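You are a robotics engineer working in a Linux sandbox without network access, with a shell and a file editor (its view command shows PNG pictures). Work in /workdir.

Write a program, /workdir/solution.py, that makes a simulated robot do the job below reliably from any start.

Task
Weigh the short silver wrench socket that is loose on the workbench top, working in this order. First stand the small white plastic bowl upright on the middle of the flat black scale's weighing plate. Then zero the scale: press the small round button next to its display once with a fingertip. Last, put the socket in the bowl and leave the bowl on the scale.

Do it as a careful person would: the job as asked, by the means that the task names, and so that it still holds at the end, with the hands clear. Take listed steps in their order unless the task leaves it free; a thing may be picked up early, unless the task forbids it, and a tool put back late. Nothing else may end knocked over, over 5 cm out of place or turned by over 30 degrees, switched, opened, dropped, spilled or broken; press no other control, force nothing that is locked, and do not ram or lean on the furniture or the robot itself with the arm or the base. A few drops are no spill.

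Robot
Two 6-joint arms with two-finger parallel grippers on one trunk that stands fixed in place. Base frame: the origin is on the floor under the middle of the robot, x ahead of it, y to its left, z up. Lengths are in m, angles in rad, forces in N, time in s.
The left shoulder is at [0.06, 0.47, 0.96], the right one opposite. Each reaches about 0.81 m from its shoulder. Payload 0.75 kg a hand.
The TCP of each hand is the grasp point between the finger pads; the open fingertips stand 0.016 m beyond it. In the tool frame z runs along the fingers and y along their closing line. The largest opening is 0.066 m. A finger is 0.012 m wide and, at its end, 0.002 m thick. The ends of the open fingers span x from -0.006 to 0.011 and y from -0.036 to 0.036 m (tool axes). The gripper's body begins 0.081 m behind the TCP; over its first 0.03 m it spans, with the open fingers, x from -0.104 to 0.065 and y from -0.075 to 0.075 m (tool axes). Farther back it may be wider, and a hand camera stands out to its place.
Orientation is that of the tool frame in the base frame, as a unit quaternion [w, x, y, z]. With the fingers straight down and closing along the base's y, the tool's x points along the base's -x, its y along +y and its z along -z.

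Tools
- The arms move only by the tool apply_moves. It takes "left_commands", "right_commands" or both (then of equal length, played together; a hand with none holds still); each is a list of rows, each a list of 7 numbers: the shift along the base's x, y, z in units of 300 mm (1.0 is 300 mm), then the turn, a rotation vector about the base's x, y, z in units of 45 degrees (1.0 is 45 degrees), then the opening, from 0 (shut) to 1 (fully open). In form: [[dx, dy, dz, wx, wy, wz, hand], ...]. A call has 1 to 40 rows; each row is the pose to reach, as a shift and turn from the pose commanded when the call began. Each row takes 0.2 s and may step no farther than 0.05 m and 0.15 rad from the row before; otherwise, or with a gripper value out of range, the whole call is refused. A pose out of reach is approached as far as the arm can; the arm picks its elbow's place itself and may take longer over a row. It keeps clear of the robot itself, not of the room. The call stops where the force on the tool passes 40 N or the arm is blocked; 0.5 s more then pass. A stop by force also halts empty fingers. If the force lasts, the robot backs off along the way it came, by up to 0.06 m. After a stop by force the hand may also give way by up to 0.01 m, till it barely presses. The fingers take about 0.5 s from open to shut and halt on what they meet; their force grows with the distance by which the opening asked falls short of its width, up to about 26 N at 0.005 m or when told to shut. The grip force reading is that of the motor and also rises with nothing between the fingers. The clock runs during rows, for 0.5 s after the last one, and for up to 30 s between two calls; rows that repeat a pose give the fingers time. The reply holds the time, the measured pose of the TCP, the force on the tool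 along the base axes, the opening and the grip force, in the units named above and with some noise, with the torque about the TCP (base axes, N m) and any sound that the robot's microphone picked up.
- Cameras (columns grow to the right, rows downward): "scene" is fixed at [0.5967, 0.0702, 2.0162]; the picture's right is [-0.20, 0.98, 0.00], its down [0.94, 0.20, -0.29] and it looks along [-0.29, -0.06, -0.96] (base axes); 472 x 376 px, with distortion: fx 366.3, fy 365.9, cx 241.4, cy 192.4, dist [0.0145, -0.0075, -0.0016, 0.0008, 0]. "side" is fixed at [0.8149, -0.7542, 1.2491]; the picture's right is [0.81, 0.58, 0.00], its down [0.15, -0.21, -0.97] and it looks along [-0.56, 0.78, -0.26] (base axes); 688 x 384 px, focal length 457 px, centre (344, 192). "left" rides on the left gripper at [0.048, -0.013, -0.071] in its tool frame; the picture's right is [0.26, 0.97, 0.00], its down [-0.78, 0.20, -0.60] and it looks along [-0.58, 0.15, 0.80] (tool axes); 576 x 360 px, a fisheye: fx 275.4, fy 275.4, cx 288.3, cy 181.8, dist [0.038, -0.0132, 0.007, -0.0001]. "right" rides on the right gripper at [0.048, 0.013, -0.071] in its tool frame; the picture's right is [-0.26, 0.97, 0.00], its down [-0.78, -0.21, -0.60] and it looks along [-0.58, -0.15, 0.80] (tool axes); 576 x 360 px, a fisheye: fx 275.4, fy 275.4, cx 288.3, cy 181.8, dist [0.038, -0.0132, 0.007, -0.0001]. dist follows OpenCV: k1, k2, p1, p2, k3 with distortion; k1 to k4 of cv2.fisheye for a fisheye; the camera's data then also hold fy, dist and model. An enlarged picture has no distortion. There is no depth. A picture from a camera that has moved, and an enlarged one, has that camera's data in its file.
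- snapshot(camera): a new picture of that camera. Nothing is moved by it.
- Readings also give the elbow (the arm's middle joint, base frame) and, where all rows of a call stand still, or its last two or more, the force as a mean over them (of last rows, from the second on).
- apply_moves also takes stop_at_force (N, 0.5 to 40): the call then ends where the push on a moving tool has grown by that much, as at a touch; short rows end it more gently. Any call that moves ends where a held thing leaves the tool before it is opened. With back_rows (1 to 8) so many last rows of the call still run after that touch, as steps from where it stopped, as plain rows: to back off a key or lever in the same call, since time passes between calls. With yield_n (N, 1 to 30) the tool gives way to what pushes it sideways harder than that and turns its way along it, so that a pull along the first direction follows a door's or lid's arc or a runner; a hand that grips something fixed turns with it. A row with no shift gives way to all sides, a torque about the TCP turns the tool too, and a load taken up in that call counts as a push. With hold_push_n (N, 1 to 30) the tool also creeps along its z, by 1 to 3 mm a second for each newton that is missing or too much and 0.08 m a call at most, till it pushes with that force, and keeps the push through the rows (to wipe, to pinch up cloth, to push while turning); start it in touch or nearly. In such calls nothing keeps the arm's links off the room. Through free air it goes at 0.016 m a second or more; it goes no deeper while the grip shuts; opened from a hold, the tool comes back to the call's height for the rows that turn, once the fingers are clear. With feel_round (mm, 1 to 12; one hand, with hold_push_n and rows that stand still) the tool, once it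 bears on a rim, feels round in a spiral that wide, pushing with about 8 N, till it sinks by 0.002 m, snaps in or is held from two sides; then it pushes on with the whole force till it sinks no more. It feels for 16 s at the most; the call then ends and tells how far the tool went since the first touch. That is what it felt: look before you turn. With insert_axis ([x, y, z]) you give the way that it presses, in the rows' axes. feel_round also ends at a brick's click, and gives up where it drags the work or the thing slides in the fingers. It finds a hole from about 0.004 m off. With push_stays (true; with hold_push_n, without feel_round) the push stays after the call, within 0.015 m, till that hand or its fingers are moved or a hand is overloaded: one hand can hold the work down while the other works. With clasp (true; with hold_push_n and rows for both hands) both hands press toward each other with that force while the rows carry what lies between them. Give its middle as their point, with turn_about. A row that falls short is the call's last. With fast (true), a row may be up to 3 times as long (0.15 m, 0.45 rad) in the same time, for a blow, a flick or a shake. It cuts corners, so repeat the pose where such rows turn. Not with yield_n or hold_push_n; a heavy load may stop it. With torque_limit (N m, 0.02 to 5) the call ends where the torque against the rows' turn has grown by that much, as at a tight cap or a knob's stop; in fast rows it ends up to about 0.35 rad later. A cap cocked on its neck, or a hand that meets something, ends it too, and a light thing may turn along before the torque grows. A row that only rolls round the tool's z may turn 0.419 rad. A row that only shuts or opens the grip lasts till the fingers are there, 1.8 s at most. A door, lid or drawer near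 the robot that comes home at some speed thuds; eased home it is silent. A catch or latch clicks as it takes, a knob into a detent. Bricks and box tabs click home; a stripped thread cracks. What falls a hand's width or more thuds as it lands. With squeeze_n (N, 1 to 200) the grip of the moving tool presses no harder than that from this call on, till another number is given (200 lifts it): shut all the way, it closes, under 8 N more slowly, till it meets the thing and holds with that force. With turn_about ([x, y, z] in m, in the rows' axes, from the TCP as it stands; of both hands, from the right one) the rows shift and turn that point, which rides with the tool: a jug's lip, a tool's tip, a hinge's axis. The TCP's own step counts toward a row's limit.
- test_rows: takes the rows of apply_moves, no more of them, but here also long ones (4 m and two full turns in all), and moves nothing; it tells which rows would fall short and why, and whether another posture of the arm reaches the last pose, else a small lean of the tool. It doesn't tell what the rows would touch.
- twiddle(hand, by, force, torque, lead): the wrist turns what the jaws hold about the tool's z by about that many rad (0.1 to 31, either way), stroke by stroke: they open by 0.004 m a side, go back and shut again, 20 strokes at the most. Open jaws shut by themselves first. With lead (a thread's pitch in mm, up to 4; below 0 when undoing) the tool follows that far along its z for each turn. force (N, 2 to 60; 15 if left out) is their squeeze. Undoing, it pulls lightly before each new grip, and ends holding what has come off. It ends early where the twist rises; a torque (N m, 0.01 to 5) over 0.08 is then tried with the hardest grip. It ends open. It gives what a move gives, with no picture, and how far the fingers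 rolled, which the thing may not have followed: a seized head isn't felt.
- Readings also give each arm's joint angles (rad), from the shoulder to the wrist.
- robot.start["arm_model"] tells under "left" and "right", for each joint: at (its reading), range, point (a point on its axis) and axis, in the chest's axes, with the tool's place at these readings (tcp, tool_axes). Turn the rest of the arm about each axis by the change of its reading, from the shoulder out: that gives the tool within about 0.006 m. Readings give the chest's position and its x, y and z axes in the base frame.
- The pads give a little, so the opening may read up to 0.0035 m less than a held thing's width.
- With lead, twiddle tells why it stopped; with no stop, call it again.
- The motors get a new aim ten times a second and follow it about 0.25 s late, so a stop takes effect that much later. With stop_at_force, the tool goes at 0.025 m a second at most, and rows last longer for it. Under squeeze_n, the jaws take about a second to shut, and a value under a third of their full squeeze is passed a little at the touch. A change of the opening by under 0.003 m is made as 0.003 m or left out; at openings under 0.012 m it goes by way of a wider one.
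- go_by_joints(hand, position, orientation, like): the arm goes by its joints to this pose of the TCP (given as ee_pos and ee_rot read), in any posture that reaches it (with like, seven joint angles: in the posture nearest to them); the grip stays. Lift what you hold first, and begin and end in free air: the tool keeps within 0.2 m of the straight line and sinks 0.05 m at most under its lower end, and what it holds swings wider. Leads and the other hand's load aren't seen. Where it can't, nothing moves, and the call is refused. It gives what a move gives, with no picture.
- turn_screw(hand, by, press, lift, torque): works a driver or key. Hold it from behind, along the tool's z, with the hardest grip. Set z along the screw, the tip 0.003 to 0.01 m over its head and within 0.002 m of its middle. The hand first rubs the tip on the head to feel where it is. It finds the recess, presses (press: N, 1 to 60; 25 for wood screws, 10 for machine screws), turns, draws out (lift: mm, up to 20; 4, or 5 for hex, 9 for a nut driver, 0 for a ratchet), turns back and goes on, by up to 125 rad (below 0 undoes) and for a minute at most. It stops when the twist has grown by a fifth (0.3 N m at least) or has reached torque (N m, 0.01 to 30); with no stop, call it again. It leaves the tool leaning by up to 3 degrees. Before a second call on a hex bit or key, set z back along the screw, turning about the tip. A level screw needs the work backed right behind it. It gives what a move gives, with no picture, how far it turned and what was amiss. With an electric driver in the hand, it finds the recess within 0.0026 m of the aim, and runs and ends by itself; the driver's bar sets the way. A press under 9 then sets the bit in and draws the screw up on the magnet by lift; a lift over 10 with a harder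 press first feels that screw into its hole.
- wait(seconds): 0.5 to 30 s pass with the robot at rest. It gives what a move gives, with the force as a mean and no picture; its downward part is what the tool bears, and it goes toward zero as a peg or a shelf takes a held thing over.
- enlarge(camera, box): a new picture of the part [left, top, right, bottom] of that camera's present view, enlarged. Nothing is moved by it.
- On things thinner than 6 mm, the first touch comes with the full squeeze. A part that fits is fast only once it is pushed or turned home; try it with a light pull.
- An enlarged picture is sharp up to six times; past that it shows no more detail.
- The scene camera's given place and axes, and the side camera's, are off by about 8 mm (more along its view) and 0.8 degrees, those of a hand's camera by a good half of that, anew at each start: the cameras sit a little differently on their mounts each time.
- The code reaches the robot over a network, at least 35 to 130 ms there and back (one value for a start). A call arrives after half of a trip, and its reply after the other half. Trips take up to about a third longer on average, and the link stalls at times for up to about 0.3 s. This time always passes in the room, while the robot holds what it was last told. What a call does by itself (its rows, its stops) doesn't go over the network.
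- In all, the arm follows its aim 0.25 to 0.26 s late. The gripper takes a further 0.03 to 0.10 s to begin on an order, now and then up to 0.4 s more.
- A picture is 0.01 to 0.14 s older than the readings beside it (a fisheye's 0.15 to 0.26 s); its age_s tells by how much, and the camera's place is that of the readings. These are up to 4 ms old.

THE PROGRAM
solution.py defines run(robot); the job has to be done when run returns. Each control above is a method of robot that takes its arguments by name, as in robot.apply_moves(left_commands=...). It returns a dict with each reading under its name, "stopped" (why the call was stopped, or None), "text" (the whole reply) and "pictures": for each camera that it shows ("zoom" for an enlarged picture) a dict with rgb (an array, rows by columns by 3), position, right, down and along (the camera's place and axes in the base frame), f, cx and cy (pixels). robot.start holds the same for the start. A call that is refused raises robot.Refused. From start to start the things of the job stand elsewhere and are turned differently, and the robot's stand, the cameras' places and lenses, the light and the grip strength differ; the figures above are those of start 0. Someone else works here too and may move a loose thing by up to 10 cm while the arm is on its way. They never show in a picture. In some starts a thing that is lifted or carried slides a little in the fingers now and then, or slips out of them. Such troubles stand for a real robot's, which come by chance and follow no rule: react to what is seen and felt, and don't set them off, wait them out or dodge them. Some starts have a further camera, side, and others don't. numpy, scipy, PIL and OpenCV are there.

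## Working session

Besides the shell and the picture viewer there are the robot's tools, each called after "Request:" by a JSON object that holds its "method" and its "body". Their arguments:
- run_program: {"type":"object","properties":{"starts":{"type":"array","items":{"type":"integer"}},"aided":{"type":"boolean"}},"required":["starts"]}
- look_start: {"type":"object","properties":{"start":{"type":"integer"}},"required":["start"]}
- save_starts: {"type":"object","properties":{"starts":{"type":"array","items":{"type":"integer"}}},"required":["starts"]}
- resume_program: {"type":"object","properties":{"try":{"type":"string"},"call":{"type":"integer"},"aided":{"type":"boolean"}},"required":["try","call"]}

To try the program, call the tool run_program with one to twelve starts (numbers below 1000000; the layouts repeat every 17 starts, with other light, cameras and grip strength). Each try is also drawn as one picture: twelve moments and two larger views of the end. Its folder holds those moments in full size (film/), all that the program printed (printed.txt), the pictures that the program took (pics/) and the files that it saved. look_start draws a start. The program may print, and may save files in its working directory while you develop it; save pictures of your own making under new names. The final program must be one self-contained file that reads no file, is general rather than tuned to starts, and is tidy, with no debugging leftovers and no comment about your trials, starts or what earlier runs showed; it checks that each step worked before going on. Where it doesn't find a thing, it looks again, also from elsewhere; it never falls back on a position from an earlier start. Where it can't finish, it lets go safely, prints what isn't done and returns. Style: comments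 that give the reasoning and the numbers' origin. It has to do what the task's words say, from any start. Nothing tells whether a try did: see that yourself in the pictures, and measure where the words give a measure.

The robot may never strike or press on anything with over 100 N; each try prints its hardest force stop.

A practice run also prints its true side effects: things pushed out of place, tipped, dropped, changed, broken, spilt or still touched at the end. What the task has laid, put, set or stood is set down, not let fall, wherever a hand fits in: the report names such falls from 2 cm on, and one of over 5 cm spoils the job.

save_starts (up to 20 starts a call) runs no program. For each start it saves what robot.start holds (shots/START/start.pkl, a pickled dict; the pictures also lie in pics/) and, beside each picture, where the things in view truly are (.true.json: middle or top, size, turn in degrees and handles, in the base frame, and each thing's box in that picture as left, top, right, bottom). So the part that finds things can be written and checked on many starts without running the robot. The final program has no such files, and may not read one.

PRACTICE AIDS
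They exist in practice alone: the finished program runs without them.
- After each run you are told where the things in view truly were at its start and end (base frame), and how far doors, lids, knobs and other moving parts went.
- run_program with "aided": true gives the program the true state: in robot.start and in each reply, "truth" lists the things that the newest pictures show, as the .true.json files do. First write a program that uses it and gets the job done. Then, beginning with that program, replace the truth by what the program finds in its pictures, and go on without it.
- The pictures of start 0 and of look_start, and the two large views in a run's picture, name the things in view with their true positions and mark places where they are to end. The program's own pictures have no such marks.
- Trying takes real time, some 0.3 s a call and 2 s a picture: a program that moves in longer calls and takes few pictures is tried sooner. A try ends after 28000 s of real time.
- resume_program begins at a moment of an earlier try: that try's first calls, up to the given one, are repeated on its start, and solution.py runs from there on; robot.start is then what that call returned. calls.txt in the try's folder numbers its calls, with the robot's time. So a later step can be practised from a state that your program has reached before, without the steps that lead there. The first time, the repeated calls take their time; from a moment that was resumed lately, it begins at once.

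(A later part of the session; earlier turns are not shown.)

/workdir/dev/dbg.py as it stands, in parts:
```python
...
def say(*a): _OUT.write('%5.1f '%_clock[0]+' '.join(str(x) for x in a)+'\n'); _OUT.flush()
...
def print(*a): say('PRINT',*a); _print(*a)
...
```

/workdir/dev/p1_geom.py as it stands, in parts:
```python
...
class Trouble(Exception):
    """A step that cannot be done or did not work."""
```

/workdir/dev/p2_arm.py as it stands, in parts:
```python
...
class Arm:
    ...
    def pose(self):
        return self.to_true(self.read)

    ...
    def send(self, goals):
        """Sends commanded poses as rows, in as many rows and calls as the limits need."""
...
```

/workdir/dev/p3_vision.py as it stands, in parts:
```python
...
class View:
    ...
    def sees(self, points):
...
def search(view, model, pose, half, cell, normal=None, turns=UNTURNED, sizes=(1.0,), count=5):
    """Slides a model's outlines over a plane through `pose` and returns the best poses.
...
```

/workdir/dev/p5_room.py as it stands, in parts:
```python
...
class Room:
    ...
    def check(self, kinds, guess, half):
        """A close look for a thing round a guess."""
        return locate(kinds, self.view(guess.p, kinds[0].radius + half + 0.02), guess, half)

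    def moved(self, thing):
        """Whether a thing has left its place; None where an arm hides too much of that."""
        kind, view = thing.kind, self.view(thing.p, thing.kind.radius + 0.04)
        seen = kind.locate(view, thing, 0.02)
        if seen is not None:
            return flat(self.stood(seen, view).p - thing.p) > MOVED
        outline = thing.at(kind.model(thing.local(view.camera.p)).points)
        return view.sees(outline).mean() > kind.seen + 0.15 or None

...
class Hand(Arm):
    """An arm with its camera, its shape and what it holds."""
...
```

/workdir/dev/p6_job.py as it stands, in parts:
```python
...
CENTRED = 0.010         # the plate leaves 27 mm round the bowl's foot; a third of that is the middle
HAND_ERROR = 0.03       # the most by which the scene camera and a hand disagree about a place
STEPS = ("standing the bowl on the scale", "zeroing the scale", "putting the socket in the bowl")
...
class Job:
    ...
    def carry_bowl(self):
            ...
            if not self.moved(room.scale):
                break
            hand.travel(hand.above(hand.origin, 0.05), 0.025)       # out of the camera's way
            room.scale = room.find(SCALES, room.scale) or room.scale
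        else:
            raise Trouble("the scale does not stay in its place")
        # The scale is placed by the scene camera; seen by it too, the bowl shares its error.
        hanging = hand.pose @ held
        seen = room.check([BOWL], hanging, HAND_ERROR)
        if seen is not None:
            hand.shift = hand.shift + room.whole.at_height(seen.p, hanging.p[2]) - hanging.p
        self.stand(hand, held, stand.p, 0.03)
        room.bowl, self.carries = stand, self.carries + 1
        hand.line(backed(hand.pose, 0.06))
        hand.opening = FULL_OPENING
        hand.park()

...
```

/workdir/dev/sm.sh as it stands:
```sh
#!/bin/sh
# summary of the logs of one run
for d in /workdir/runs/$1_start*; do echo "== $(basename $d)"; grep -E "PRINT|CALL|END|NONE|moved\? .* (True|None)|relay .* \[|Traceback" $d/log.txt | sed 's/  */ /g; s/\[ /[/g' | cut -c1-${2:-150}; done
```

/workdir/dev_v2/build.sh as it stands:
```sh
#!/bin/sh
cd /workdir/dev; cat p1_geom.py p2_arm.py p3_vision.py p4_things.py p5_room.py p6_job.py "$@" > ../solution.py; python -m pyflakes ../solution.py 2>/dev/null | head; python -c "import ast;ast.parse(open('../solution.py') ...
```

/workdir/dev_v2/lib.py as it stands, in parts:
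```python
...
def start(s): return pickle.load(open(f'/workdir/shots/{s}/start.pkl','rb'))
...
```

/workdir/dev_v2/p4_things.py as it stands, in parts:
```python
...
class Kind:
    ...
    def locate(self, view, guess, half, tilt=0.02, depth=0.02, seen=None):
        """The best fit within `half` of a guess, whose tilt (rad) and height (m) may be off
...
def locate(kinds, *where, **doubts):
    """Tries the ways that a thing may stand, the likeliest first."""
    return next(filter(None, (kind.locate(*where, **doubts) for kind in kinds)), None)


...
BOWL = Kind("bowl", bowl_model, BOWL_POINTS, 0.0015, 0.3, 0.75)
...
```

Request:
{"method": "run_program", "body": {"starts": [8,9,10,11,12,14,15,17], "aided": true}}

```text
start 8: the program ran to its end; ended at 112 s after 84 calls; force stops 0; side effects: none; picture: runs/013_start8/film.png
truly, at the start (base frame, m): plastic bowl middle [0.453, 0.124, 0.938], turned 26.0 degrees; parts scale pan top [0.538, -0.06, 0.918], turned -90.0 degrees; parts scale tare button middle [0.434, -0.115, 0.919], slid to -0.0 (shut 0.0, open 0.002); socket middle [0.588, -0.306, 0.92], turned 120.0 degrees; parts scale middle [0.52, -0.06, 0.909], turned -90.0 degrees; woodworking vise jaw middle [0.325, -0.32, 0.835], slid to 0.0 (shut -0.12, open 0.044); green mat middle [0.565, -0.36, 0.904], turned -90.0 degrees; woodworking vise handle middle [0.272, -0.324, 0.741], turned to 0.0 degrees (shut 0.0, open 360.0)
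truly, at the end (base frame, m): plastic bowl middle [0.541, -0.057, 0.956], turned 11.0 degrees; parts scale pan top [0.538, -0.06, 0.918], turned -90.0 degrees; parts scale tare button middle [0.434, -0.115, 0.919], slid to -0.0 (shut 0.0, open 0.002); socket middle [0.554, -0.05, 0.936], turned 143.0 degrees; woodworking vise jaw middle [0.325, -0.32, 0.835], slid to 0.0 (shut -0.12, open 0.044); pliers jaw middle [0.523, -0.573, 0.908], turned to 0.0 degrees (shut 0.0, open 28.0); combination pliers middle [0.525, -0.593, 0.908], turned -8.0 degrees; green mat middle [0.565, -0.36, 0.904], turned -90.0 degrees; woodworking vise handle middle [0.272, -0.324, 0.741], turned to 0.0 degrees (shut 0.0, open 360.0)
truly, parts that move: parts scale tare button slides from 0 (shut) to 2 (open) mm: -0 at the start, -0 to 2 on the way, -0 at the end; woodworking vise jaw slides from -120 (shut) to 44 (open) mm: 0 at the start, 0 to 0 on the way, 0 at the end; woodworking vise handle turns from 0 (shut) to 360 (open) degrees: 0 at the start, 0 to 0 on the way, 0 at the end; pliers jaw turns from 0 (shut) to 28 (open) degrees: 0 at the start, 0 to 0 on the way, 0 at the end; right top bench drawer slides from 0 (shut) to 451 (open) mm: 0 at the start, 0 to 0 on the way, 0 at the end
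Done: the socket is in the bowl, on the scale that was zeroed with that bowl.

start 9: the program ran to its end; ended at 137 s after 107 calls; force stops 0; side effects: none; picture: runs/013_start9/film.png
truly, at the start (base frame, m): plastic bowl middle [0.442, 0.288, 0.938], turned 174.0 degrees; parts scale pan top [0.488, 0.09, 0.918], turned -90.0 degrees; parts scale tare button middle [0.384, 0.035, 0.919], slid to -0.0 (shut 0.0, open 0.002); socket middle [0.552, -0.254, 0.92], turned -53.0 degrees; combination pliers middle [0.475, -0.443, 0.908], turned -8.0 degrees; pliers jaw middle [0.473, -0.423, 0.908], turned to 0.0 degrees (shut 0.0, open 28.0); parts scale middle [0.47, 0.09, 0.909], turned -90.0 degrees; green mat middle [0.515, -0.21, 0.904], turned -90.0 degrees; sandpaper sheet middle [0.612, -0.627, 0.903], its own corners [[0.482, -0.541, 0.903], [0.622, -0.783, 0.903], [0.743, -0.713, 0.903], [0.603, -0.471, 0.903]], 100% lying open; wooden lath middle [0.63, -0.61, 0.913], turned -78.0 degrees; woodworking vise jaw middle [0.275, -0.17, 0.835], slid to 0.0 (shut -0.12, open 0.044)
truly, at the end (base frame, m): plastic bowl middle [0.489, 0.087, 0.956], turned 155.0 degrees; parts scale pan top [0.488, 0.09, 0.918], turned -90.0 degrees; parts scale tare button middle [0.384, 0.035, 0.919], slid to -0.0 (shut 0.0, open 0.002); socket middle [0.498, 0.078, 0.936], turned -20.0 degrees; combination pliers middle [0.475, -0.443, 0.908], turned -8.0 degrees; pliers jaw middle [0.473, -0.423, 0.908], turned to 0.0 degrees (shut 0.0, open 28.0); woodworking vise jaw middle [0.275, -0.17, 0.835], slid to 0.0 (shut -0.12, open 0.044); green mat middle [0.515, -0.21, 0.904], turned -90.0 degrees
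truly, parts that move: parts scale tare button slides from 0 (shut) to 2 (open) mm: -0 at the start, -0 to 2 on the way, -0 at the end; pliers jaw turns from 0 (shut) to 28 (open) degrees: 0 at the start, 0 to 0 on the way, 0 at the end; woodworking vise jaw slides from -120 (shut) to 44 (open) mm: 0 at the start, 0 to 0 on the way, 0 at the end; right top bench drawer slides from 0 (shut) to 451 (open) mm: 0 at the start, 0 to 0 on the way, 0 at the end; woodworking vise handle turns from 0 (shut) to 360 (open) degrees: 0 at the start, 0 to 0 on the way, 0 at the end
Done: the socket is in the bowl, on the scale that was zeroed with that bowl.

start 10: the program ran to its end; ended at 138 s after 108 calls; force stops 0; side effects: none; picture: runs/013_start10/film.png
truly, at the start (base frame, m): plastic bowl middle [0.427, 0.261, 0.938], turned -90.0 degrees; parts scale pan top [0.488, 0.09, 0.918], turned -90.0 degrees; parts scale tare button middle [0.384, 0.035, 0.919], slid to -0.0 (shut 0.0, open 0.002); socket middle [0.558, -0.171, 0.92], turned -149.0 degrees; combination pliers middle [0.475, -0.443, 0.908], turned -8.0 degrees; pliers jaw middle [0.473, -0.423, 0.908], turned to 0.0 degrees (shut 0.0, open 28.0); parts scale middle [0.47, 0.09, 0.909], turned -90.0 degrees; green mat middle [0.515, -0.21, 0.904], turned -90.0 degrees; sandpaper sheet middle [0.612, -0.627, 0.903], its own corners [[0.482, -0.541, 0.903], [0.622, -0.783, 0.903], [0.743, -0.713, 0.903], [0.603, -0.471, 0.903]], 100% lying open; wooden lath middle [0.63, -0.61, 0.913], turned -78.0 degrees; woodworking vise jaw middle [0.275, -0.17, 0.835], slid to 0.0 (shut -0.12, open 0.044)
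truly, at the end (base frame, m): plastic bowl middle [0.485, 0.09, 0.956], turned -107.0 degrees; parts scale pan top [0.488, 0.09, 0.918], turned -90.0 degrees; parts scale tare button middle [0.384, 0.035, 0.919], slid to -0.0 (shut 0.0, open 0.002); socket middle [0.494, 0.082, 0.936], turned -110.0 degrees; pliers jaw middle [0.473, -0.423, 0.908], turned to 0.0 degrees (shut 0.0, open 28.0); combination pliers middle [0.475, -0.443, 0.908], turned -8.0 degrees; woodworking vise jaw middle [0.275, -0.17, 0.835], slid to 0.0 (shut -0.12, open 0.044); green mat middle [0.515, -0.21, 0.904], turned -90.0 degrees
truly, parts that move: parts scale tare button slides from 0 (shut) to 2 (open) mm: -0 at the start, -0 to 2 on the way, -0 at the end; pliers jaw turns from 0 (shut) to 28 (open) degrees: 0 at the start, 0 to 0 on the way, 0 at the end; woodworking vise jaw slides from -120 (shut) to 44 (open) mm: 0 at the start, 0 to 0 on the way, 0 at the end; woodworking vise handle turns from 0 (shut) to 360 (open) degrees: 0 at the start, 0 to 0 on the way, 0 at the end
Done: the socket is in the bowl, on the scale that was zeroed with that bowl.

start 11: the program ran to its end; ended at 109 s after 83 calls; force stops 0; side effects: none; picture: runs/013_start11/film.png
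truly, at the start (base frame, m): plastic bowl middle [0.558, 0.128, 0.938], turned -112.0 degrees; parts scale pan top [0.538, -0.06, 0.918], turned -90.0 degrees; parts scale tare button middle [0.434, -0.115, 0.919], slid to -0.0 (shut 0.0, open 0.002); socket middle [0.505, -0.253, 0.92], turned -63.0 degrees; parts scale middle [0.52, -0.06, 0.909], turned -90.0 degrees; woodworking vise jaw middle [0.325, -0.32, 0.835], slid to 0.0 (shut -0.12, open 0.044)
truly, at the end (base frame, m): plastic bowl middle [0.537, -0.059, 0.956], turned -116.0 degrees; parts scale pan top [0.538, -0.06, 0.918], turned -90.0 degrees; parts scale tare button middle [0.434, -0.115, 0.919], slid to -0.0 (shut 0.0, open 0.002); socket middle [0.552, -0.048, 0.936], turned -46.0 degrees; woodworking vise jaw middle [0.325, -0.32, 0.835], slid to 0.0 (shut -0.12, open 0.044); pliers jaw middle [0.523, -0.573, 0.908], turned to 0.0 degrees (shut 0.0, open 28.0); combination pliers middle [0.525, -0.593, 0.908], turned -8.0 degrees; green mat middle [0.565, -0.36, 0.904], turned -90.0 degrees; woodworking vise handle middle [0.272, -0.324, 0.741], turned to 0.0 degrees (shut 0.0, open 360.0)
truly, parts that move: parts scale tare button slides from 0 (shut) to 2 (open) mm: -0 at the start, -0 to 2 on the way, -0 at the end; woodworking vise jaw slides from -120 (shut) to 44 (open) mm: 0 at the start, 0 to 0 on the way, 0 at the end; pliers jaw turns from 0 (shut) to 28 (open) degrees: 0 at the start, 0 to 0 on the way, 0 at the end; woodworking vise handle turns from 0 (shut) to 360 (open) degrees: 0 at the start, 0 to 0 on the way, 0 at the end; right top bench drawer slides from 0 (shut) to 451 (open) mm: 0 at the start, 0 to 0 on the way, 0 at the end
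Done: the socket is in the bowl, on the scale that was zeroed with that bowl.

start 12: the program ran to its end; ended at 137 s after 108 calls; force stops 0; side effects: none; picture: runs/013_start12/film.png
truly, at the start (base frame, m): plastic bowl middle [0.565, 0.082, 0.938], turned -174.0 degrees; parts scale pan top [0.538, -0.11, 0.918], turned -90.0 degrees; parts scale tare button middle [0.434, -0.165, 0.919], slid to -0.0 (shut 0.0, open 0.002); socket middle [0.632, -0.428, 0.92], turned -134.0 degrees; parts scale middle [0.52, -0.11, 0.909], turned -90.0 degrees; woodworking vise jaw middle [0.325, -0.37, 0.835], slid to 0.0 (shut -0.12, open 0.044); green mat middle [0.565, -0.41, 0.904], turned -90.0 degrees
truly, at the end (base frame, m): plastic bowl middle [0.538, -0.11, 0.956], turned 170.0 degrees; parts scale pan top [0.538, -0.11, 0.918], turned -90.0 degrees; parts scale tare button middle [0.434, -0.165, 0.919], slid to -0.0 (shut 0.0, open 0.002); socket middle [0.55, -0.101, 0.936], turned -102.0 degrees; woodworking vise jaw middle [0.325, -0.37, 0.835], slid to 0.0 (shut -0.12, open 0.044); pliers jaw middle [0.523, -0.623, 0.908], turned to 0.0 degrees (shut 0.0, open 28.0); green mat middle [0.565, -0.41, 0.904], turned -90.0 degrees; combination pliers middle [0.525, -0.643, 0.908], turned -8.0 degrees; woodworking vise handle middle [0.272, -0.374, 0.741], turned to 0.0 degrees (shut 0.0, open 360.0)
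truly, parts that move: parts scale tare button slides from 0 (shut) to 2 (open) mm: -0 at the start, -0 to 2 on the way, -0 at the end; woodworking vise jaw slides from -120 (shut) to 44 (open) mm: 0 at the start, 0 to 0 on the way, 0 at the end; pliers jaw turns from 0 (shut) to 28 (open) degrees: 0 at the start, 0 to 0 on the way, 0 at the end; woodworking vise handle turns from 0 (shut) to 360 (open) degrees: 0 at the start, 0 to 0 on the way, 0 at the end; right top bench drawer slides from 0 (shut) to 451 (open) mm: 0 at the start, 0 to 0 on the way, 0 at the end
Done: the socket is in the bowl, on the scale that was zeroed with that bowl.

start 14: the program ran to its end; ended at 135 s after 108 calls; force stops 0; side effects: none; picture: runs/013_start14/film.png
truly, at the start (base frame, m): plastic bowl middle [0.485, 0.262, 0.938], turned 177.0 degrees; parts scale pan top [0.488, 0.09, 0.918], turned -90.0 degrees; parts scale tare button middle [0.384, 0.035, 0.919], slid to -0.0 (shut 0.0, open 0.002); socket middle [0.441, -0.161, 0.92], turned -47.0 degrees; combination pliers middle [0.475, -0.443, 0.908], turned -8.0 degrees; pliers jaw middle [0.473, -0.423, 0.908], turned to 0.0 degrees (shut 0.0, open 28.0); parts scale middle [0.47, 0.09, 0.909], turned -90.0 degrees; green mat middle [0.515, -0.21, 0.904], turned -90.0 degrees; sandpaper sheet middle [0.612, -0.627, 0.903], its own corners [[0.482, -0.541, 0.903], [0.622, -0.783, 0.903], [0.743, -0.713, 0.903], [0.603, -0.471, 0.903]], 100% lying open; wooden lath middle [0.63, -0.61, 0.913], turned -78.0 degrees; woodworking vise jaw middle [0.275, -0.17, 0.835], slid to 0.0 (shut -0.12, open 0.044)
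truly, at the end (base frame, m): plastic bowl middle [0.49, 0.09, 0.956], turned 161.0 degrees; parts scale pan top [0.488, 0.09, 0.918], turned -90.0 degrees; parts scale tare button middle [0.384, 0.035, 0.919], slid to -0.0 (shut 0.0, open 0.002); socket middle [0.501, 0.081, 0.936], turned -13.0 degrees; combination pliers middle [0.475, -0.443, 0.908], turned -8.0 degrees; pliers jaw middle [0.473, -0.423, 0.908], turned to 0.0 degrees (shut 0.0, open 28.0); woodworking vise jaw middle [0.275, -0.17, 0.835], slid to 0.0 (shut -0.12, open 0.044); green mat middle [0.515, -0.21, 0.904], turned -90.0 degrees
truly, parts that move: parts scale tare button slides from 0 (shut) to 2 (open) mm: -0 at the start, -0 to 2 on the way, -0 at the end; pliers jaw turns from 0 (shut) to 28 (open) degrees: 0 at the start, 0 to 0 on the way, 0 at the end; woodworking vise jaw slides from -120 (shut) to 44 (open) mm: 0 at the start, 0 to 0 on the way, 0 at the end; right top bench drawer slides from 0 (shut) to 451 (open) mm: 0 at the start, 0 to 0 on the way, 0 at the end; woodworking vise handle turns from 0 (shut) to 360 (open) degrees: 0 at the start, 0 to 0 on the way, 0 at the end
Done: the socket is in the bowl, on the scale that was zeroed with that bowl.

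start 15: the program ran to its end; ended at 133 s after 107 calls; force stops 0; side effects: none; picture: runs/013_start15/film.png
truly, at the start (base frame, m): plastic bowl middle [0.396, 0.276, 0.938], turned -20.0 degrees; parts scale pan top [0.488, 0.09, 0.918], turned -90.0 degrees; parts scale tare button middle [0.384, 0.035, 0.919], slid to -0.0 (shut 0.0, open 0.002); socket middle [0.507, -0.205, 0.92], turned -168.0 degrees; combination pliers middle [0.475, -0.443, 0.908], turned -8.0 degrees; pliers jaw middle [0.473, -0.423, 0.908], turned to 0.0 degrees (shut 0.0, open 28.0); parts scale middle [0.47, 0.09, 0.909], turned -90.0 degrees; green mat middle [0.515, -0.21, 0.904], turned -90.0 degrees; sandpaper sheet middle [0.612, -0.627, 0.903], its own corners [[0.482, -0.541, 0.903], [0.622, -0.783, 0.903], [0.743, -0.713, 0.903], [0.603, -0.471, 0.903]], 100% lying open; wooden lath middle [0.63, -0.61, 0.913], turned -78.0 degrees; woodworking vise jaw middle [0.275, -0.17, 0.835], slid to 0.0 (shut -0.12, open 0.044)
truly, at the end (base frame, m): plastic bowl middle [0.49, 0.087, 0.956], turned -33.0 degrees; parts scale pan top [0.488, 0.09, 0.918], turned -90.0 degrees; parts scale tare button middle [0.384, 0.035, 0.919], slid to -0.0 (shut 0.0, open 0.002); socket middle [0.494, 0.083, 0.936], turned -142.0 degrees; combination pliers middle [0.475, -0.443, 0.908], turned -8.0 degrees; pliers jaw middle [0.473, -0.423, 0.908], turned to 0.0 degrees (shut 0.0, open 28.0); woodworking vise jaw middle [0.275, -0.17, 0.835], slid to 0.0 (shut -0.12, open 0.044); green mat middle [0.515, -0.21, 0.904], turned -90.0 degrees
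truly, parts that move: parts scale tare button slides from 0 (shut) to 2 (open) mm: -0 at the start, -0 to 2 on the way, -0 at the end; pliers jaw turns from 0 (shut) to 28 (open) degrees: 0 at the start, 0 to 0 on the way, 0 at the end; woodworking vise jaw slides from -120 (shut) to 44 (open) mm: 0 at the start, 0 to 0 on the way, 0 at the end; right top bench drawer slides from 0 (shut) to 451 (open) mm: 0 at the start, 0 to 0 on the way, 0 at the end; woodworking vise handle turns from 0 (shut) to 360 (open) degrees: 0 at the start, 0 to 0 on the way, 0 at the end
Done: the socket is in the bowl, on the scale that was zeroed with that bowl.

start 17: the program ran to its end; ended at 100 s after 82 calls; force stops 0; side effects: none; picture: runs/013_start17/film.png
truly, at the start (base frame, m): plastic bowl middle [0.417, 0.069, 0.938], turned -72.0 degrees; parts scale pan top [0.488, -0.11, 0.918], turned -90.0 degrees; parts scale tare button middle [0.384, -0.165, 0.919], slid to -0.0 (shut 0.0, open 0.002); socket middle [0.533, -0.36, 0.92], turned 90.0 degrees; parts scale middle [0.47, -0.11, 0.909], turned -90.0 degrees; woodworking vise jaw middle [0.275, -0.37, 0.835], slid to 0.0 (shut -0.12, open 0.044); green mat middle [0.515, -0.41, 0.904], turned -90.0 degrees; ball-peen hammer middle [0.568, 0.425, 0.913], turned -6.0 degrees; woodworking vise handle middle [0.222, -0.374, 0.741], turned to 0.0 degrees (shut 0.0, open 360.0)
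truly, at the end (base frame, m): plastic bowl middle [0.487, -0.109, 0.956], turned -95.0 degrees; parts scale pan top [0.488, -0.11, 0.918], turned -90.0 degrees; parts scale tare button middle [0.384, -0.165, 0.919], slid to -0.0 (shut 0.0, open 0.002); socket middle [0.491, -0.105, 0.936], turned 118.0 degrees; woodworking vise jaw middle [0.275, -0.37, 0.835], slid to 0.0 (shut -0.12, open 0.044); pliers jaw middle [0.473, -0.623, 0.908], turned to 0.0 degrees (shut 0.0, open 28.0); green mat middle [0.515, -0.41, 0.904], turned -90.0 degrees; combination pliers middle [0.475, -0.643, 0.908], turned -8.0 degrees; woodworking vise handle middle [0.222, -0.374, 0.741], turned to 0.0 degrees (shut 0.0, open 360.0)
truly, parts that move: parts scale tare button slides from 0 (shut) to 2 (open) mm: -0 at the start, -0 to 2 on the way, -0 at the end; woodworking vise jaw slides from -120 (shut) to 44 (open) mm: 0 at the start, 0 to 0 on the way, 0 at the end; woodworking vise handle turns from 0 (shut) to 360 (open) degrees: 0 at the start, 0 to 0 on the way, 0 at the end; pliers jaw turns from 0 (shut) to 28 (open) degrees: 0 at the start, 0 to 0 on the way, 0 at the end
Done: the socket is in the bowl, on the scale that was zeroed with that bowl.
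```

```bash
cd /workdir/dev; ./sm.sh 013; cat > errs.py <<'EOF'
import re,glob,sys,numpy as np
np.set_printoptions(precision=1,suppress=True)
E=[]
for f in glob.glob(f'/workdir/runs/{sys.argv[1]}_start*/log.txt'):
    for l in open(f):
        m=re.search(r'bend ([\d.]+) err \[([^\]]*)\] dr (\S+)',l)
        if m: E.append([float(m[1]),*map(float,m[2].split()),float(m[3])])
E=np.array(E)
for lo,hi in ((0,.3),(.3,.5),(.5,.9),(.9,1.4)):
    m=(E[:,0]>=lo)&(E[:,0]<hi)
    if m.any(): print(lo,hi,m.sum(),'mean',E[m,1:4].mean(0),'sd',E[m,1:4].std(0),'min',E[m,1:4].min(0),'max',E[m,1:4].max(0),'droop %.4f %.4f'%(E[m,4].mean(),E[m,4].std()))
EOF
python errs.py 013; grep -h TRUE /workdir/runs/013_start12/log.txt | sed 's/  */ /g' | cut -c1-150
```

```text
== 013_start10
 60.5 relay 0.0263 [374.7 -32.4 921.7]
 69.3 locate#60 socket scene NONE seen 0.00 match 0.00 -guess [-19.8 -19.8 0. ] tilt 0.0 -true [-32.6 -17. -12.3] 0
 69.3 moved? socket None
137.1 PRINT Done: the socket is in the bowl, on the scale that was zeroed with that bowl.
137.1 END 108 calls 48 pictures
== 013_start11
108.2 PRINT Done: the socket is in the bowl, on the scale that was zeroed with that bowl.
108.2 END 83 calls 38 pictures
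== 013_start12
104.6 locate#85 socket scene NONE seen 0.00 match 0.00 -guess [-19.8 -19.8 0. ] tilt 0.0 -true [-7.8 -15. -4.5] 0
104.6 moved? socket None
120.3 locate#97 bowl scene NONE seen 0.19 match 1.00 -guess [0. 0.5 0.6] tilt 0.0 -true [8.4 5.4 2. ] 0
120.3 moved? bowl None
136.8 PRINT Done: the socket is in the bowl, on the scale that was zeroed with that bowl.
136.8 END 108 calls 47 pictures
== 013_start14
 44.0 locate#39 scale scene NONE seen 0.34 match 0.85 -guess [-0.9 -0.7 2.4] tilt 0.1 -true [10.7 4. 1.4] 0
 44.0 moved? scale None
 60.6 relay 0.0309 [401.5 -30.3 927. ]
 68.5 locate#60 socket scene NONE seen 0.00 match 0.00 -guess [-19.8 -19.8 0. ] tilt 0.0 -true [-9.4 -14.1 -7. ] 0
 68.5 moved? socket None
103.4 locate#85 socket scene NONE seen 0.50 match 0.57 -guess [-1.4 -4. 0. ] tilt 0.0 -true [9.5 0.6 -1. ] 0
103.4 moved? socket None
134.0 PRINT Done: the socket is in the bowl, on the scale that was zeroed with that bowl.
134.0 END 108 calls 48 pictures
== 013_start15
 59.1 relay 0.0302 [393.6 -28.9 927.3]
 67.1 locate#60 socket scene NONE seen 0.00 match 0.00 -guess [-19.8 -19.8 0. ] tilt 0.0 -true [-17.2 -14.1 -6.7] 0
 67.1 moved? socket None
101.9 locate#84 socket scene NONE seen 0.24 match 0.70 -guess [2.9 -6.6 -0.5] tilt 0.0 -true [5.7 -0.5 -1.3] 0
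101.9 moved? socket None
132.5 PRINT Done: the socket is in the bowl, on the scale that was zeroed with that bowl.
132.5 END 107 calls 48 pictures
== 013_start17
 67.0 locate#59 socket scene NONE seen 0.00 match 0.00 -guess [-2.7 -9. 0. ] tilt 0.0 -true [-6.3 -6.3 -15.2] 0
 67.0 moved? socket None
 82.2 locate#71 bowl scene NONE seen 0.17 match 1.00 -guess [-0.1 0.8 0.3] tilt 0.0 -true [-3.6 5.2 -8.9] 0
 82.2 moved? bowl None
 99.2 PRINT Done: the socket is in the bowl, on the scale that was zeroed with that bowl.
 99.2 END 82 calls 38 pictures
== 013_start8
 79.7 locate#61 socket scene NONE seen 0.26 match 0.91 -guess [0.2 -0. 0.1] tilt 0.0 -true [22.7 -15.5 -16.7] 0
 79.7 moved? socket None
111.5 PRINT Done: the socket is in the bowl, on the scale that was zeroed with that bowl.
111.5 END 84 calls 38 pictures
== 013_start9
 26.4 locate#26 scale scene NONE seen 0.32 match 0.84 -guess [-0.6 -0.6 0.9] tilt 0.4 -true [8.7 6.9 6.9] 0
 26.4 moved? scale None
 61.1 relay 0.0310 [399.2 -27.4 933.9]
 69.0 locate#60 socket scene NONE seen 0.00 match 0.00 -guess [-19.8 -19.8 0. ] tilt 0.0 -true [-11.6 -13.4 -0.1] 0
 69.0 moved? socket None
105.2 locate#84 socket scene NONE seen 0.00 match 0.00 -guess [-19.8 -7.2 0. ] tilt 0.0 -true [-10.8 0.8 5.9] 0
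105.2 moved? socket None
136.7 PRINT Done: the socket is in the bowl, on the scale that was zeroed with that bowl.
136.7 END 107 calls 48 pictures
0 0.3 11 mean [-0.1  0.2  0.3] sd [1.2 1.2 2.2] min [-2.3 -0.9 -2. ] max [1.4 3.4 5.6] droop -0.0016 0.0015
0.3 0.5 10 mean [-0.6  0.  -0.4] sd [0.4 1.3 2.1] min [-1.2 -3.  -3.9] max [0.2 1.7 3.1] droop -0.0009 0.0015
0.5 0.9 103 mean [-0.2  0.1  0.3] sd [0.9 1.  2.3] min [-2.1 -1.7 -7.9] max [2.5 2.8 7. ] droop 0.0002 0.0019
0.9 1.4 68 mean [-0.4 -0.2 -0. ] sd [0.7 0.9 1.9] min [-2.  -2.8 -3.7] max [1.2 1.6 5.9] droop 0.0007 0.0016
 24.0 TRUE plastic bowl [560. 84. 940.] by [-5. 2. 2.] tilt 3 yaw 180.0
 25.8 TRUE plastic bowl [561. 86. 963.] by [ 1. 2. 23.] tilt 3 yaw 180.0
 30.0 TRUE plastic bowl [525. -88. 976.] by [ -36. -174. 12.] tilt 1 yaw 168.0
 32.8 TRUE plastic bowl [524. -90. 968.] by [-1. -1. -9.] tilt 1 yaw 168.0
 34.8 TRUE plastic bowl [528. -97. 956.] by [ 4. -7. -12.] tilt 1 yaw 168.0
 59.8 TRUE plastic bowl [524. -99. 957.] by [-4. -2. 1.] tilt 2 yaw 171.0
 61.6 TRUE plastic bowl [ 520. -100. 978.] by [-4. -1. 21.] tilt 1 yaw 171.0
 63.8 TRUE plastic bowl [ 529. -117. 981.] by [ 9. -17. 2.] tilt 1 yaw 170.0
 66.6 TRUE plastic bowl [ 533. -113. 969.] by [ 3. 4. -12.] tilt 1 yaw 170.0
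 68.4 TRUE plastic bowl [ 537. -110. 956.] by [ 4. 3. -13.] tilt 1 yaw 170.0
113.3 TRUE socket [ 632. -428. 945.] by [ 0. -1. 24.] tilt 2 yaw -134.0
119.2 TRUE socket [ 514. -118. 1033.] by [-118. 310. 87.] tilt 1 yaw -103.0
125.6 TRUE socket [ 545. -103. 953.] by [ 31. 14. -80.] tilt 1 yaw -102.0
127.6 TRUE socket [ 550. -100. 939.] by [ 5. 3. -14.] tilt 1 yaw -102.0
128.7 TRUE socket [ 550. -101. 936.] by [ 0. -1. -3.] tilt 0 yaw -102.0
```

```bash
cd /workdir/dev; python - <<'EOF'
def sub(f,a,b):
    s=open(f).read(); assert s.count(a)==1,(f,a,s.count(a)); open(f,'w').write(s.replace(a,b))
sub('p5_room.py','''        seen = kind.locate(view, thing, 0.02)
''','''        seen = kind.locate(view, thing, 0.02, seen=0.2)
''')
sub('p5_room.py','view.sees(outline).mean() > kind.seen + 0.15 or None','view.sees(outline).mean() > 0.27 or None')
sub('p6_job.py','HAND_ERROR = 0.03       # the most by which the scene camera and a hand disagree about a place','HAND_ERROR = 0.02       # the scene camera and a hand seldom disagree by more about a place')
sub('p6_job.py','room.check([BOWL], hanging, HAND_ERROR)','room.check([BOWL], hanging, 2 * HAND_ERROR)')
EOF
cat > fault.py <<'EOF'

# ---- DEV: let go on the way, to practise the recovery
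import zlib
_F={'left':1}
_travel=Hand.travel
def _ftravel(s,goal,step=0.035):
    rng=np.random.default_rng(zlib.crc32(s.robot.start['pictures']['scene']['rgb'].tobytes()))
    if len(s.load)==FAULT_POINTS and _F['left']:
        _F['left']-=1; share=rng.uniform(*FAULT_SHARE); send=s.send
        def cut(goals):
            del s.send
            s.send(goals[:max(1,int(share*len(goals)))]); s.opening=s.width+0.012; s.send([s.command]*2); s.opening=0.0; s.send([s.command]*4)
            say('FAULT at share %.2f'%share,s.pose.p*1e3)
            s.command,s.way,s.anchored=s.read,np.zeros(6),False
            raise Trouble('dev drop')
        s.send=cut
    return _travel(s,goal,step)
Hand.travel=_ftravel
EOF
echo "FAULT_POINTS=24; FAULT_SHARE=(0.1,0.8)" > f_sock.py; echo "FAULT_POINTS=48; FAULT_SHARE=(0.3,0.8)" > f_bowl.py; sed -i 's/PRINT|CALL/PRINT|FAULT|CALL/' sm.sh; ./build.sh dbg.py fault.py f_sock.py
```

```text
(no output)
```

Request:
{"method": "run_program", "body": {"starts": [18,19,20,21,22,24], "aided": true}}

```text
start 18: the program ran to its end; ended at 1057 s after 796 calls; force stops 0; side effects: none; picture: runs/014_start18/film.png
truly, at the start (base frame, m): plastic bowl middle [0.431, 0.132, 0.938], turned 100.0 degrees; parts scale pan top [0.488, -0.06, 0.918], turned -90.0 degrees; parts scale tare button middle [0.384, -0.115, 0.919], slid to -0.0 (shut 0.0, open 0.002); socket middle [0.532, -0.309, 0.92], turned 131.0 degrees; parts scale middle [0.47, -0.06, 0.909], turned -90.0 degrees; woodworking vise jaw middle [0.275, -0.32, 0.835], slid to 0.0 (shut -0.12, open 0.044); green mat middle [0.515, -0.36, 0.904], turned -90.0 degrees; ball-peen hammer middle [0.568, 0.475, 0.913], turned -6.0 degrees; woodworking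 vise handle middle [0.222, -0.324, 0.741], turned to 0.0 degrees (shut 0.0, open 360.0)
truly, at the end (base frame, m): plastic bowl middle [0.438, -0.061, 0.956], turned 82.0 degrees; parts scale pan top [0.488, -0.06, 0.918], turned -90.0 degrees; parts scale tare button middle [0.384, -0.115, 0.919], slid to -0.0 (shut 0.0, open 0.002); socket middle [0.532, -0.309, 0.92], turned 131.0 degrees; pliers jaw middle [0.473, -0.573, 0.908], turned to 0.0 degrees (shut 0.0, open 28.0); combination pliers middle [0.475, -0.593, 0.908], turned -8.0 degrees; woodworking vise jaw middle [0.275, -0.32, 0.835], slid to 0.0 (shut -0.12, open 0.044); green mat middle [0.515, -0.36, 0.904], turned -90.0 degrees; woodworking vise handle middle [0.222, -0.324, 0.741], turned to 0.0 degrees (shut 0.0, open 360.0)
truly, parts that move: parts scale tare button slides from 0 (shut) to 2 (open) mm: -0 at the start, -0 to -0 on the way, -0 at the end; woodworking vise jaw slides from -120 (shut) to 44 (open) mm: 0 at the start, 0 to 0 on the way, 0 at the end; woodworking vise handle turns from 0 (shut) to 360 (open) degrees: 0 at the start, 0 to 0 on the way, 0 at the end; pliers jaw turns from 0 (shut) to 28 (open) degrees: 0 at the start, 0 to 0 on the way, 0 at the end; right top bench drawer slides from 0 (shut) to 451 (open) mm: 0 at the start, 0 to 0 on the way, 0 at the end
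Trouble: the bowl has been moved.
Trouble: the scale is not to be seen.
Trouble: the scale is not to be seen.
Trouble: the scale is not to be seen.
Trouble: the scale is not to be seen.
Trouble: the scale is not to be seen.
Trouble: the scale is not to be seen.
Trouble: the scale is not to be seen.
Trouble: the scale is not to be seen.
Trouble: the scale is not to be seen.
Trouble: the scale is not to be seen.
Trouble: the scale is not to be seen.
Trouble: the scale is not to be seen.
Trouble: the scale is not to be seen.
Trouble: the scale is not to be seen.
Trouble: the scale is not to be seen.
Trouble: the scale is not to be seen.
Trouble: the scale is not to be seen.
Trouble: the scale is not to be seen.
Trouble: the scale is not to be seen.
Trouble: the scale is not to be seen.
Trouble: the scale is not to be seen.
Not done: standing the bowl on the scale, zeroing the scale, putting the socket in the bowl.

start 19: the program ran to its end; ended at 159 s after 125 calls; force stops 0; side effects: none; picture: runs/014_start19/film.png
truly, at the start (base frame, m): plastic bowl middle [0.464, 0.12, 0.938], turned -99.0 degrees; parts scale pan top [0.488, -0.06, 0.918], turned -90.0 degrees; parts scale tare button middle [0.384, -0.115, 0.919], slid to -0.0 (shut 0.0, open 0.002); socket middle [0.551, -0.286, 0.92], turned 62.0 degrees; parts scale middle [0.47, -0.06, 0.909], turned -90.0 degrees; woodworking vise jaw middle [0.275, -0.32, 0.835], slid to 0.0 (shut -0.12, open 0.044); green mat middle [0.515, -0.36, 0.904], turned -90.0 degrees
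truly, at the end (base frame, m): plastic bowl middle [0.495, -0.062, 0.956], turned -112.0 degrees; parts scale pan top [0.488, -0.06, 0.918], turned -90.0 degrees; parts scale tare button middle [0.384, -0.115, 0.919], slid to -0.0 (shut 0.0, open 0.002); socket middle [0.476, -0.079, 0.935], turned -133.0 degrees; pliers jaw middle [0.473, -0.573, 0.908], turned to 0.0 degrees (shut 0.0, open 28.0); woodworking vise jaw middle [0.275, -0.32, 0.835], slid to 0.0 (shut -0.12, open 0.044); combination pliers middle [0.475, -0.593, 0.908], turned -8.0 degrees; green mat middle [0.515, -0.36, 0.904], turned -90.0 degrees; woodworking vise handle middle [0.222, -0.324, 0.741], turned to 0.0 degrees (shut 0.0, open 360.0)
truly, parts that move: parts scale tare button slides from 0 (shut) to 2 (open) mm: -0 at the start, -0 to 2 on the way, -0 at the end; woodworking vise jaw slides from -120 (shut) to 44 (open) mm: 0 at the start, 0 to 0 on the way, 0 at the end; pliers jaw turns from 0 (shut) to 28 (open) degrees: 0 at the start, 0 to 0 on the way, 0 at the end; woodworking vise handle turns from 0 (shut) to 360 (open) degrees: 0 at the start, 0 to 0 on the way, 0 at the end; right top bench drawer slides from 0 (shut) to 451 (open) mm: 0 at the start, 0 to 0 on the way, 0 at the end
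Trouble: the bowl is not where it was.
Trouble: dev drop.
Done: the socket is in the bowl, on the scale that was zeroed with that bowl.

start 20: the program ran to its end; ended at 359 s after 258 calls; force stops 0; side effects: none; picture: runs/014_start20/film.png
truly, at the start (base frame, m): plastic bowl middle [0.512, 0.129, 0.938], turned -105.0 degrees; parts scale pan top [0.588, -0.06, 0.918], turned -90.0 degrees; parts scale tare button middle [0.484, -0.115, 0.919], slid to -0.0 (shut 0.0, open 0.002); socket middle [0.661, -0.343, 0.92], turned -164.0 degrees; woodworking vise jaw middle [0.375, -0.32, 0.835], slid to 0.0 (shut -0.12, open 0.044); parts scale middle [0.57, -0.06, 0.909], turned -90.0 degrees; woodworking vise handle middle [0.322, -0.324, 0.741], turned to 0.0 degrees (shut 0.0, open 360.0); green mat middle [0.615, -0.36, 0.904], turned -90.0 degrees
truly, at the end (base frame, m): plastic bowl middle [0.586, -0.059, 0.956], turned -137.0 degrees; parts scale pan top [0.588, -0.064, 0.918], turned -90.0 degrees; parts scale tare button middle [0.484, -0.119, 0.919], slid to -0.0 (shut 0.0, open 0.002); socket middle [0.607, -0.043, 0.935], turned 123.0 degrees; woodworking vise jaw middle [0.375, -0.32, 0.835], slid to 0.0 (shut -0.12, open 0.044); pliers jaw middle [0.573, -0.573, 0.908], turned to 0.0 degrees (shut 0.0, open 28.0); combination pliers middle [0.575, -0.593, 0.908], turned -8.0 degrees; woodworking vise handle middle [0.322, -0.324, 0.741], turned to 0.0 degrees (shut 0.0, open 360.0)
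truly, parts that move: parts scale tare button slides from 0 (shut) to 2 (open) mm: -0 at the start, -0 to 1.1 on the way, -0 at the end; woodworking vise jaw slides from -120 (shut) to 44 (open) mm: 0 at the start, 0 to 0 on the way, 0 at the end; woodworking vise handle turns from 0 (shut) to 360 (open) degrees: 0 at the start, 0 to 0 on the way, 0 at the end; pliers jaw turns from 0 (shut) to 28 (open) degrees: 0 at the start, 0 to 0 on the way, 0 at the end; right top bench drawer slides from 0 (shut) to 451 (open) mm: 0 at the start, 0 to 0 on the way, 0 at the end
Trouble: no hand can carry the bowl to the plate.
Trouble: the plate is out of this hand's reach.
Trouble: the plate is out of this hand's reach.
Trouble: the plate is out of this hand's reach.
Trouble: the plate is out of this hand's reach.
Trouble: the plate is out of this hand's reach.
Trouble: dev drop.
Done: the socket is in the bowl, on the scale that was zeroed with that bowl.

start 21: the program ran to its end; ended at 179 s after 137 calls; force stops 0; side effects: none; picture: runs/014_start21/film.png
truly, at the start (base frame, m): plastic bowl middle [0.461, 0.274, 0.938], turned -172.0 degrees; parts scale pan top [0.488, 0.09, 0.918], turned -90.0 degrees; parts scale tare button middle [0.384, 0.035, 0.919], slid to -0.0 (shut 0.0, open 0.002); socket middle [0.568, -0.161, 0.92], turned 19.0 degrees; parts scale middle [0.47, 0.09, 0.909], turned -90.0 degrees; woodworking vise jaw middle [0.275, -0.17, 0.835], slid to 0.0 (shut -0.12, open 0.044); green mat middle [0.515, -0.21, 0.904], turned -90.0 degrees; woodworking vise handle middle [0.222, -0.174, 0.741], turned to 0.0 degrees (shut 0.0, open 360.0)
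truly, at the end (base frame, m): plastic bowl middle [0.484, 0.091, 0.956], turned 171.0 degrees; parts scale pan top [0.488, 0.09, 0.918], turned -90.0 degrees; parts scale tare button middle [0.384, 0.035, 0.919], slid to -0.0 (shut 0.0, open 0.002); socket middle [0.492, 0.083, 0.936], turned 47.0 degrees; pliers jaw middle [0.473, -0.423, 0.908], turned to 0.0 degrees (shut 0.0, open 28.0); combination pliers middle [0.475, -0.443, 0.908], turned -8.0 degrees; woodworking vise jaw middle [0.275, -0.17, 0.835], slid to 0.0 (shut -0.12, open 0.044); green mat middle [0.515, -0.21, 0.904], turned -90.0 degrees
truly, parts that move: parts scale tare button slides from 0 (shut) to 2 (open) mm: -0 at the start, -0 to 2 on the way, -0 at the end; woodworking vise jaw slides from -120 (shut) to 44 (open) mm: 0 at the start, 0 to 0 on the way, 0 at the end; woodworking vise handle turns from 0 (shut) to 360 (open) degrees: 0 at the start, 0 to 0 on the way, 0 at the end; pliers jaw turns from 0 (shut) to 28 (open) degrees: 0 at the start, 0 to 0 on the way, 0 at the end; right top bench drawer slides from 0 (shut) to 451 (open) mm: 0 at the start, 0 to 0 on the way, 0 at the end
Trouble: dev drop.
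Done: the socket is in the bowl, on the scale that was zeroed with that bowl.

start 22: the program ran to its end; ended at 209 s after 156 calls; force stops 0; side effects: none; picture: runs/014_start22/film.png
truly, at the start (base frame, m): plastic bowl middle [0.477, 0.134, 0.938], turned 83.0 degrees; parts scale pan top [0.538, -0.06, 0.918], turned -90.0 degrees; parts scale tare button middle [0.434, -0.115, 0.919], slid to -0.0 (shut 0.0, open 0.002); socket middle [0.613, -0.349, 0.92], turned -170.0 degrees; parts scale middle [0.52, -0.06, 0.909], turned -90.0 degrees; woodworking vise jaw middle [0.325, -0.32, 0.835], slid to 0.0 (shut -0.12, open 0.044)
truly, at the end (base frame, m): plastic bowl middle [0.529, -0.059, 0.956], turned 69.0 degrees; parts scale pan top [0.538, -0.06, 0.918], turned -90.0 degrees; parts scale tare button middle [0.434, -0.115, 0.919], slid to -0.0 (shut 0.0, open 0.002); socket middle [0.539, -0.05, 0.936], turned -137.0 degrees; woodworking vise jaw middle [0.325, -0.32, 0.835], slid to 0.0 (shut -0.12, open 0.044); pliers jaw middle [0.523, -0.573, 0.908], turned to 0.0 degrees (shut 0.0, open 28.0); combination pliers middle [0.525, -0.593, 0.908], turned -8.0 degrees; green mat middle [0.565, -0.36, 0.904], turned -90.0 degrees; woodworking vise handle middle [0.272, -0.324, 0.741], turned to 0.0 degrees (shut 0.0, open 360.0)
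truly, parts that move: parts scale tare button slides from 0 (shut) to 2 (open) mm: -0 at the start, -0 to 2 on the way, -0 at the end; woodworking vise jaw slides from -120 (shut) to 44 (open) mm: 0 at the start, 0 to 0 on the way, 0 at the end; pliers jaw turns from 0 (shut) to 28 (open) degrees: 0 at the start, 0 to 0 on the way, 0 at the end; woodworking vise handle turns from 0 (shut) to 360 (open) degrees: 0 at the start, 0 to 0 on the way, 0 at the end; right top bench drawer slides from 0 (shut) to 451 (open) mm: 0 at the start, 0 to 0 on the way, 0 at the end
Trouble: the plate is out of this hand's reach.
Trouble: the plate is out of this hand's reach.
Trouble: dev drop.
Done: the socket is in the bowl, on the scale that was zeroed with that bowl.

start 24: the program ran to its end; ended at 162 s after 137 calls; force stops 0; side effects: none; picture: runs/014_start24/film.png
truly, at the start (base frame, m): plastic bowl middle [0.54, 0.066, 0.938], turned 167.0 degrees; parts scale pan top [0.538, -0.11, 0.918], turned -90.0 degrees; parts scale tare button middle [0.434, -0.165, 0.919], slid to -0.0 (shut 0.0, open 0.002); socket middle [0.602, -0.416, 0.92], turned -126.0 degrees; woodworking vise jaw middle [0.325, -0.37, 0.835], slid to 0.0 (shut -0.12, open 0.044); parts scale middle [0.52, -0.11, 0.909], turned -90.0 degrees; green mat middle [0.565, -0.41, 0.904], turned -90.0 degrees; woodworking vise handle middle [0.272, -0.374, 0.741], turned to 0.0 degrees (shut 0.0, open 360.0)
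truly, at the end (base frame, m): plastic bowl middle [0.54, -0.109, 0.956], turned 152.0 degrees; parts scale pan top [0.538, -0.11, 0.918], turned -90.0 degrees; parts scale tare button middle [0.434, -0.165, 0.919], slid to -0.0 (shut 0.0, open 0.002); socket middle [0.564, -0.101, 0.935], turned -126.0 degrees; woodworking vise jaw middle [0.325, -0.37, 0.835], slid to 0.0 (shut -0.12, open 0.044); pliers jaw middle [0.523, -0.623, 0.908], turned to 0.0 degrees (shut 0.0, open 28.0); green mat middle [0.565, -0.41, 0.904], turned -90.0 degrees; combination pliers middle [0.525, -0.643, 0.908], turned -8.0 degrees; woodworking vise handle middle [0.272, -0.374, 0.741], turned to 0.0 degrees (shut 0.0, open 360.0)
truly, parts that move: parts scale tare button slides from 0 (shut) to 2 (open) mm: -0 at the start, -0 to 2 on the way, -0 at the end; woodworking vise jaw slides from -120 (shut) to 44 (open) mm: 0 at the start, 0 to 0 on the way, 0 at the end; woodworking vise handle turns from 0 (shut) to 360 (open) degrees: 0 at the start, 0 to 0 on the way, 0 at the end; pliers jaw turns from 0 (shut) to 28 (open) degrees: 0 at the start, 0 to 0 on the way, 0 at the end; right top bench drawer slides from 0 (shut) to 451 (open) mm: 0 at the start, 0 to 0 on the way, 0 at the end
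Trouble: dev drop.
Trouble: the right arm was stopped: stopped in row 6 (right hand): the held thing left the tool; the commanded pose is now the measured one.
Done: the socket is in the bowl, on the scale that was zeroed with that bowl.
```

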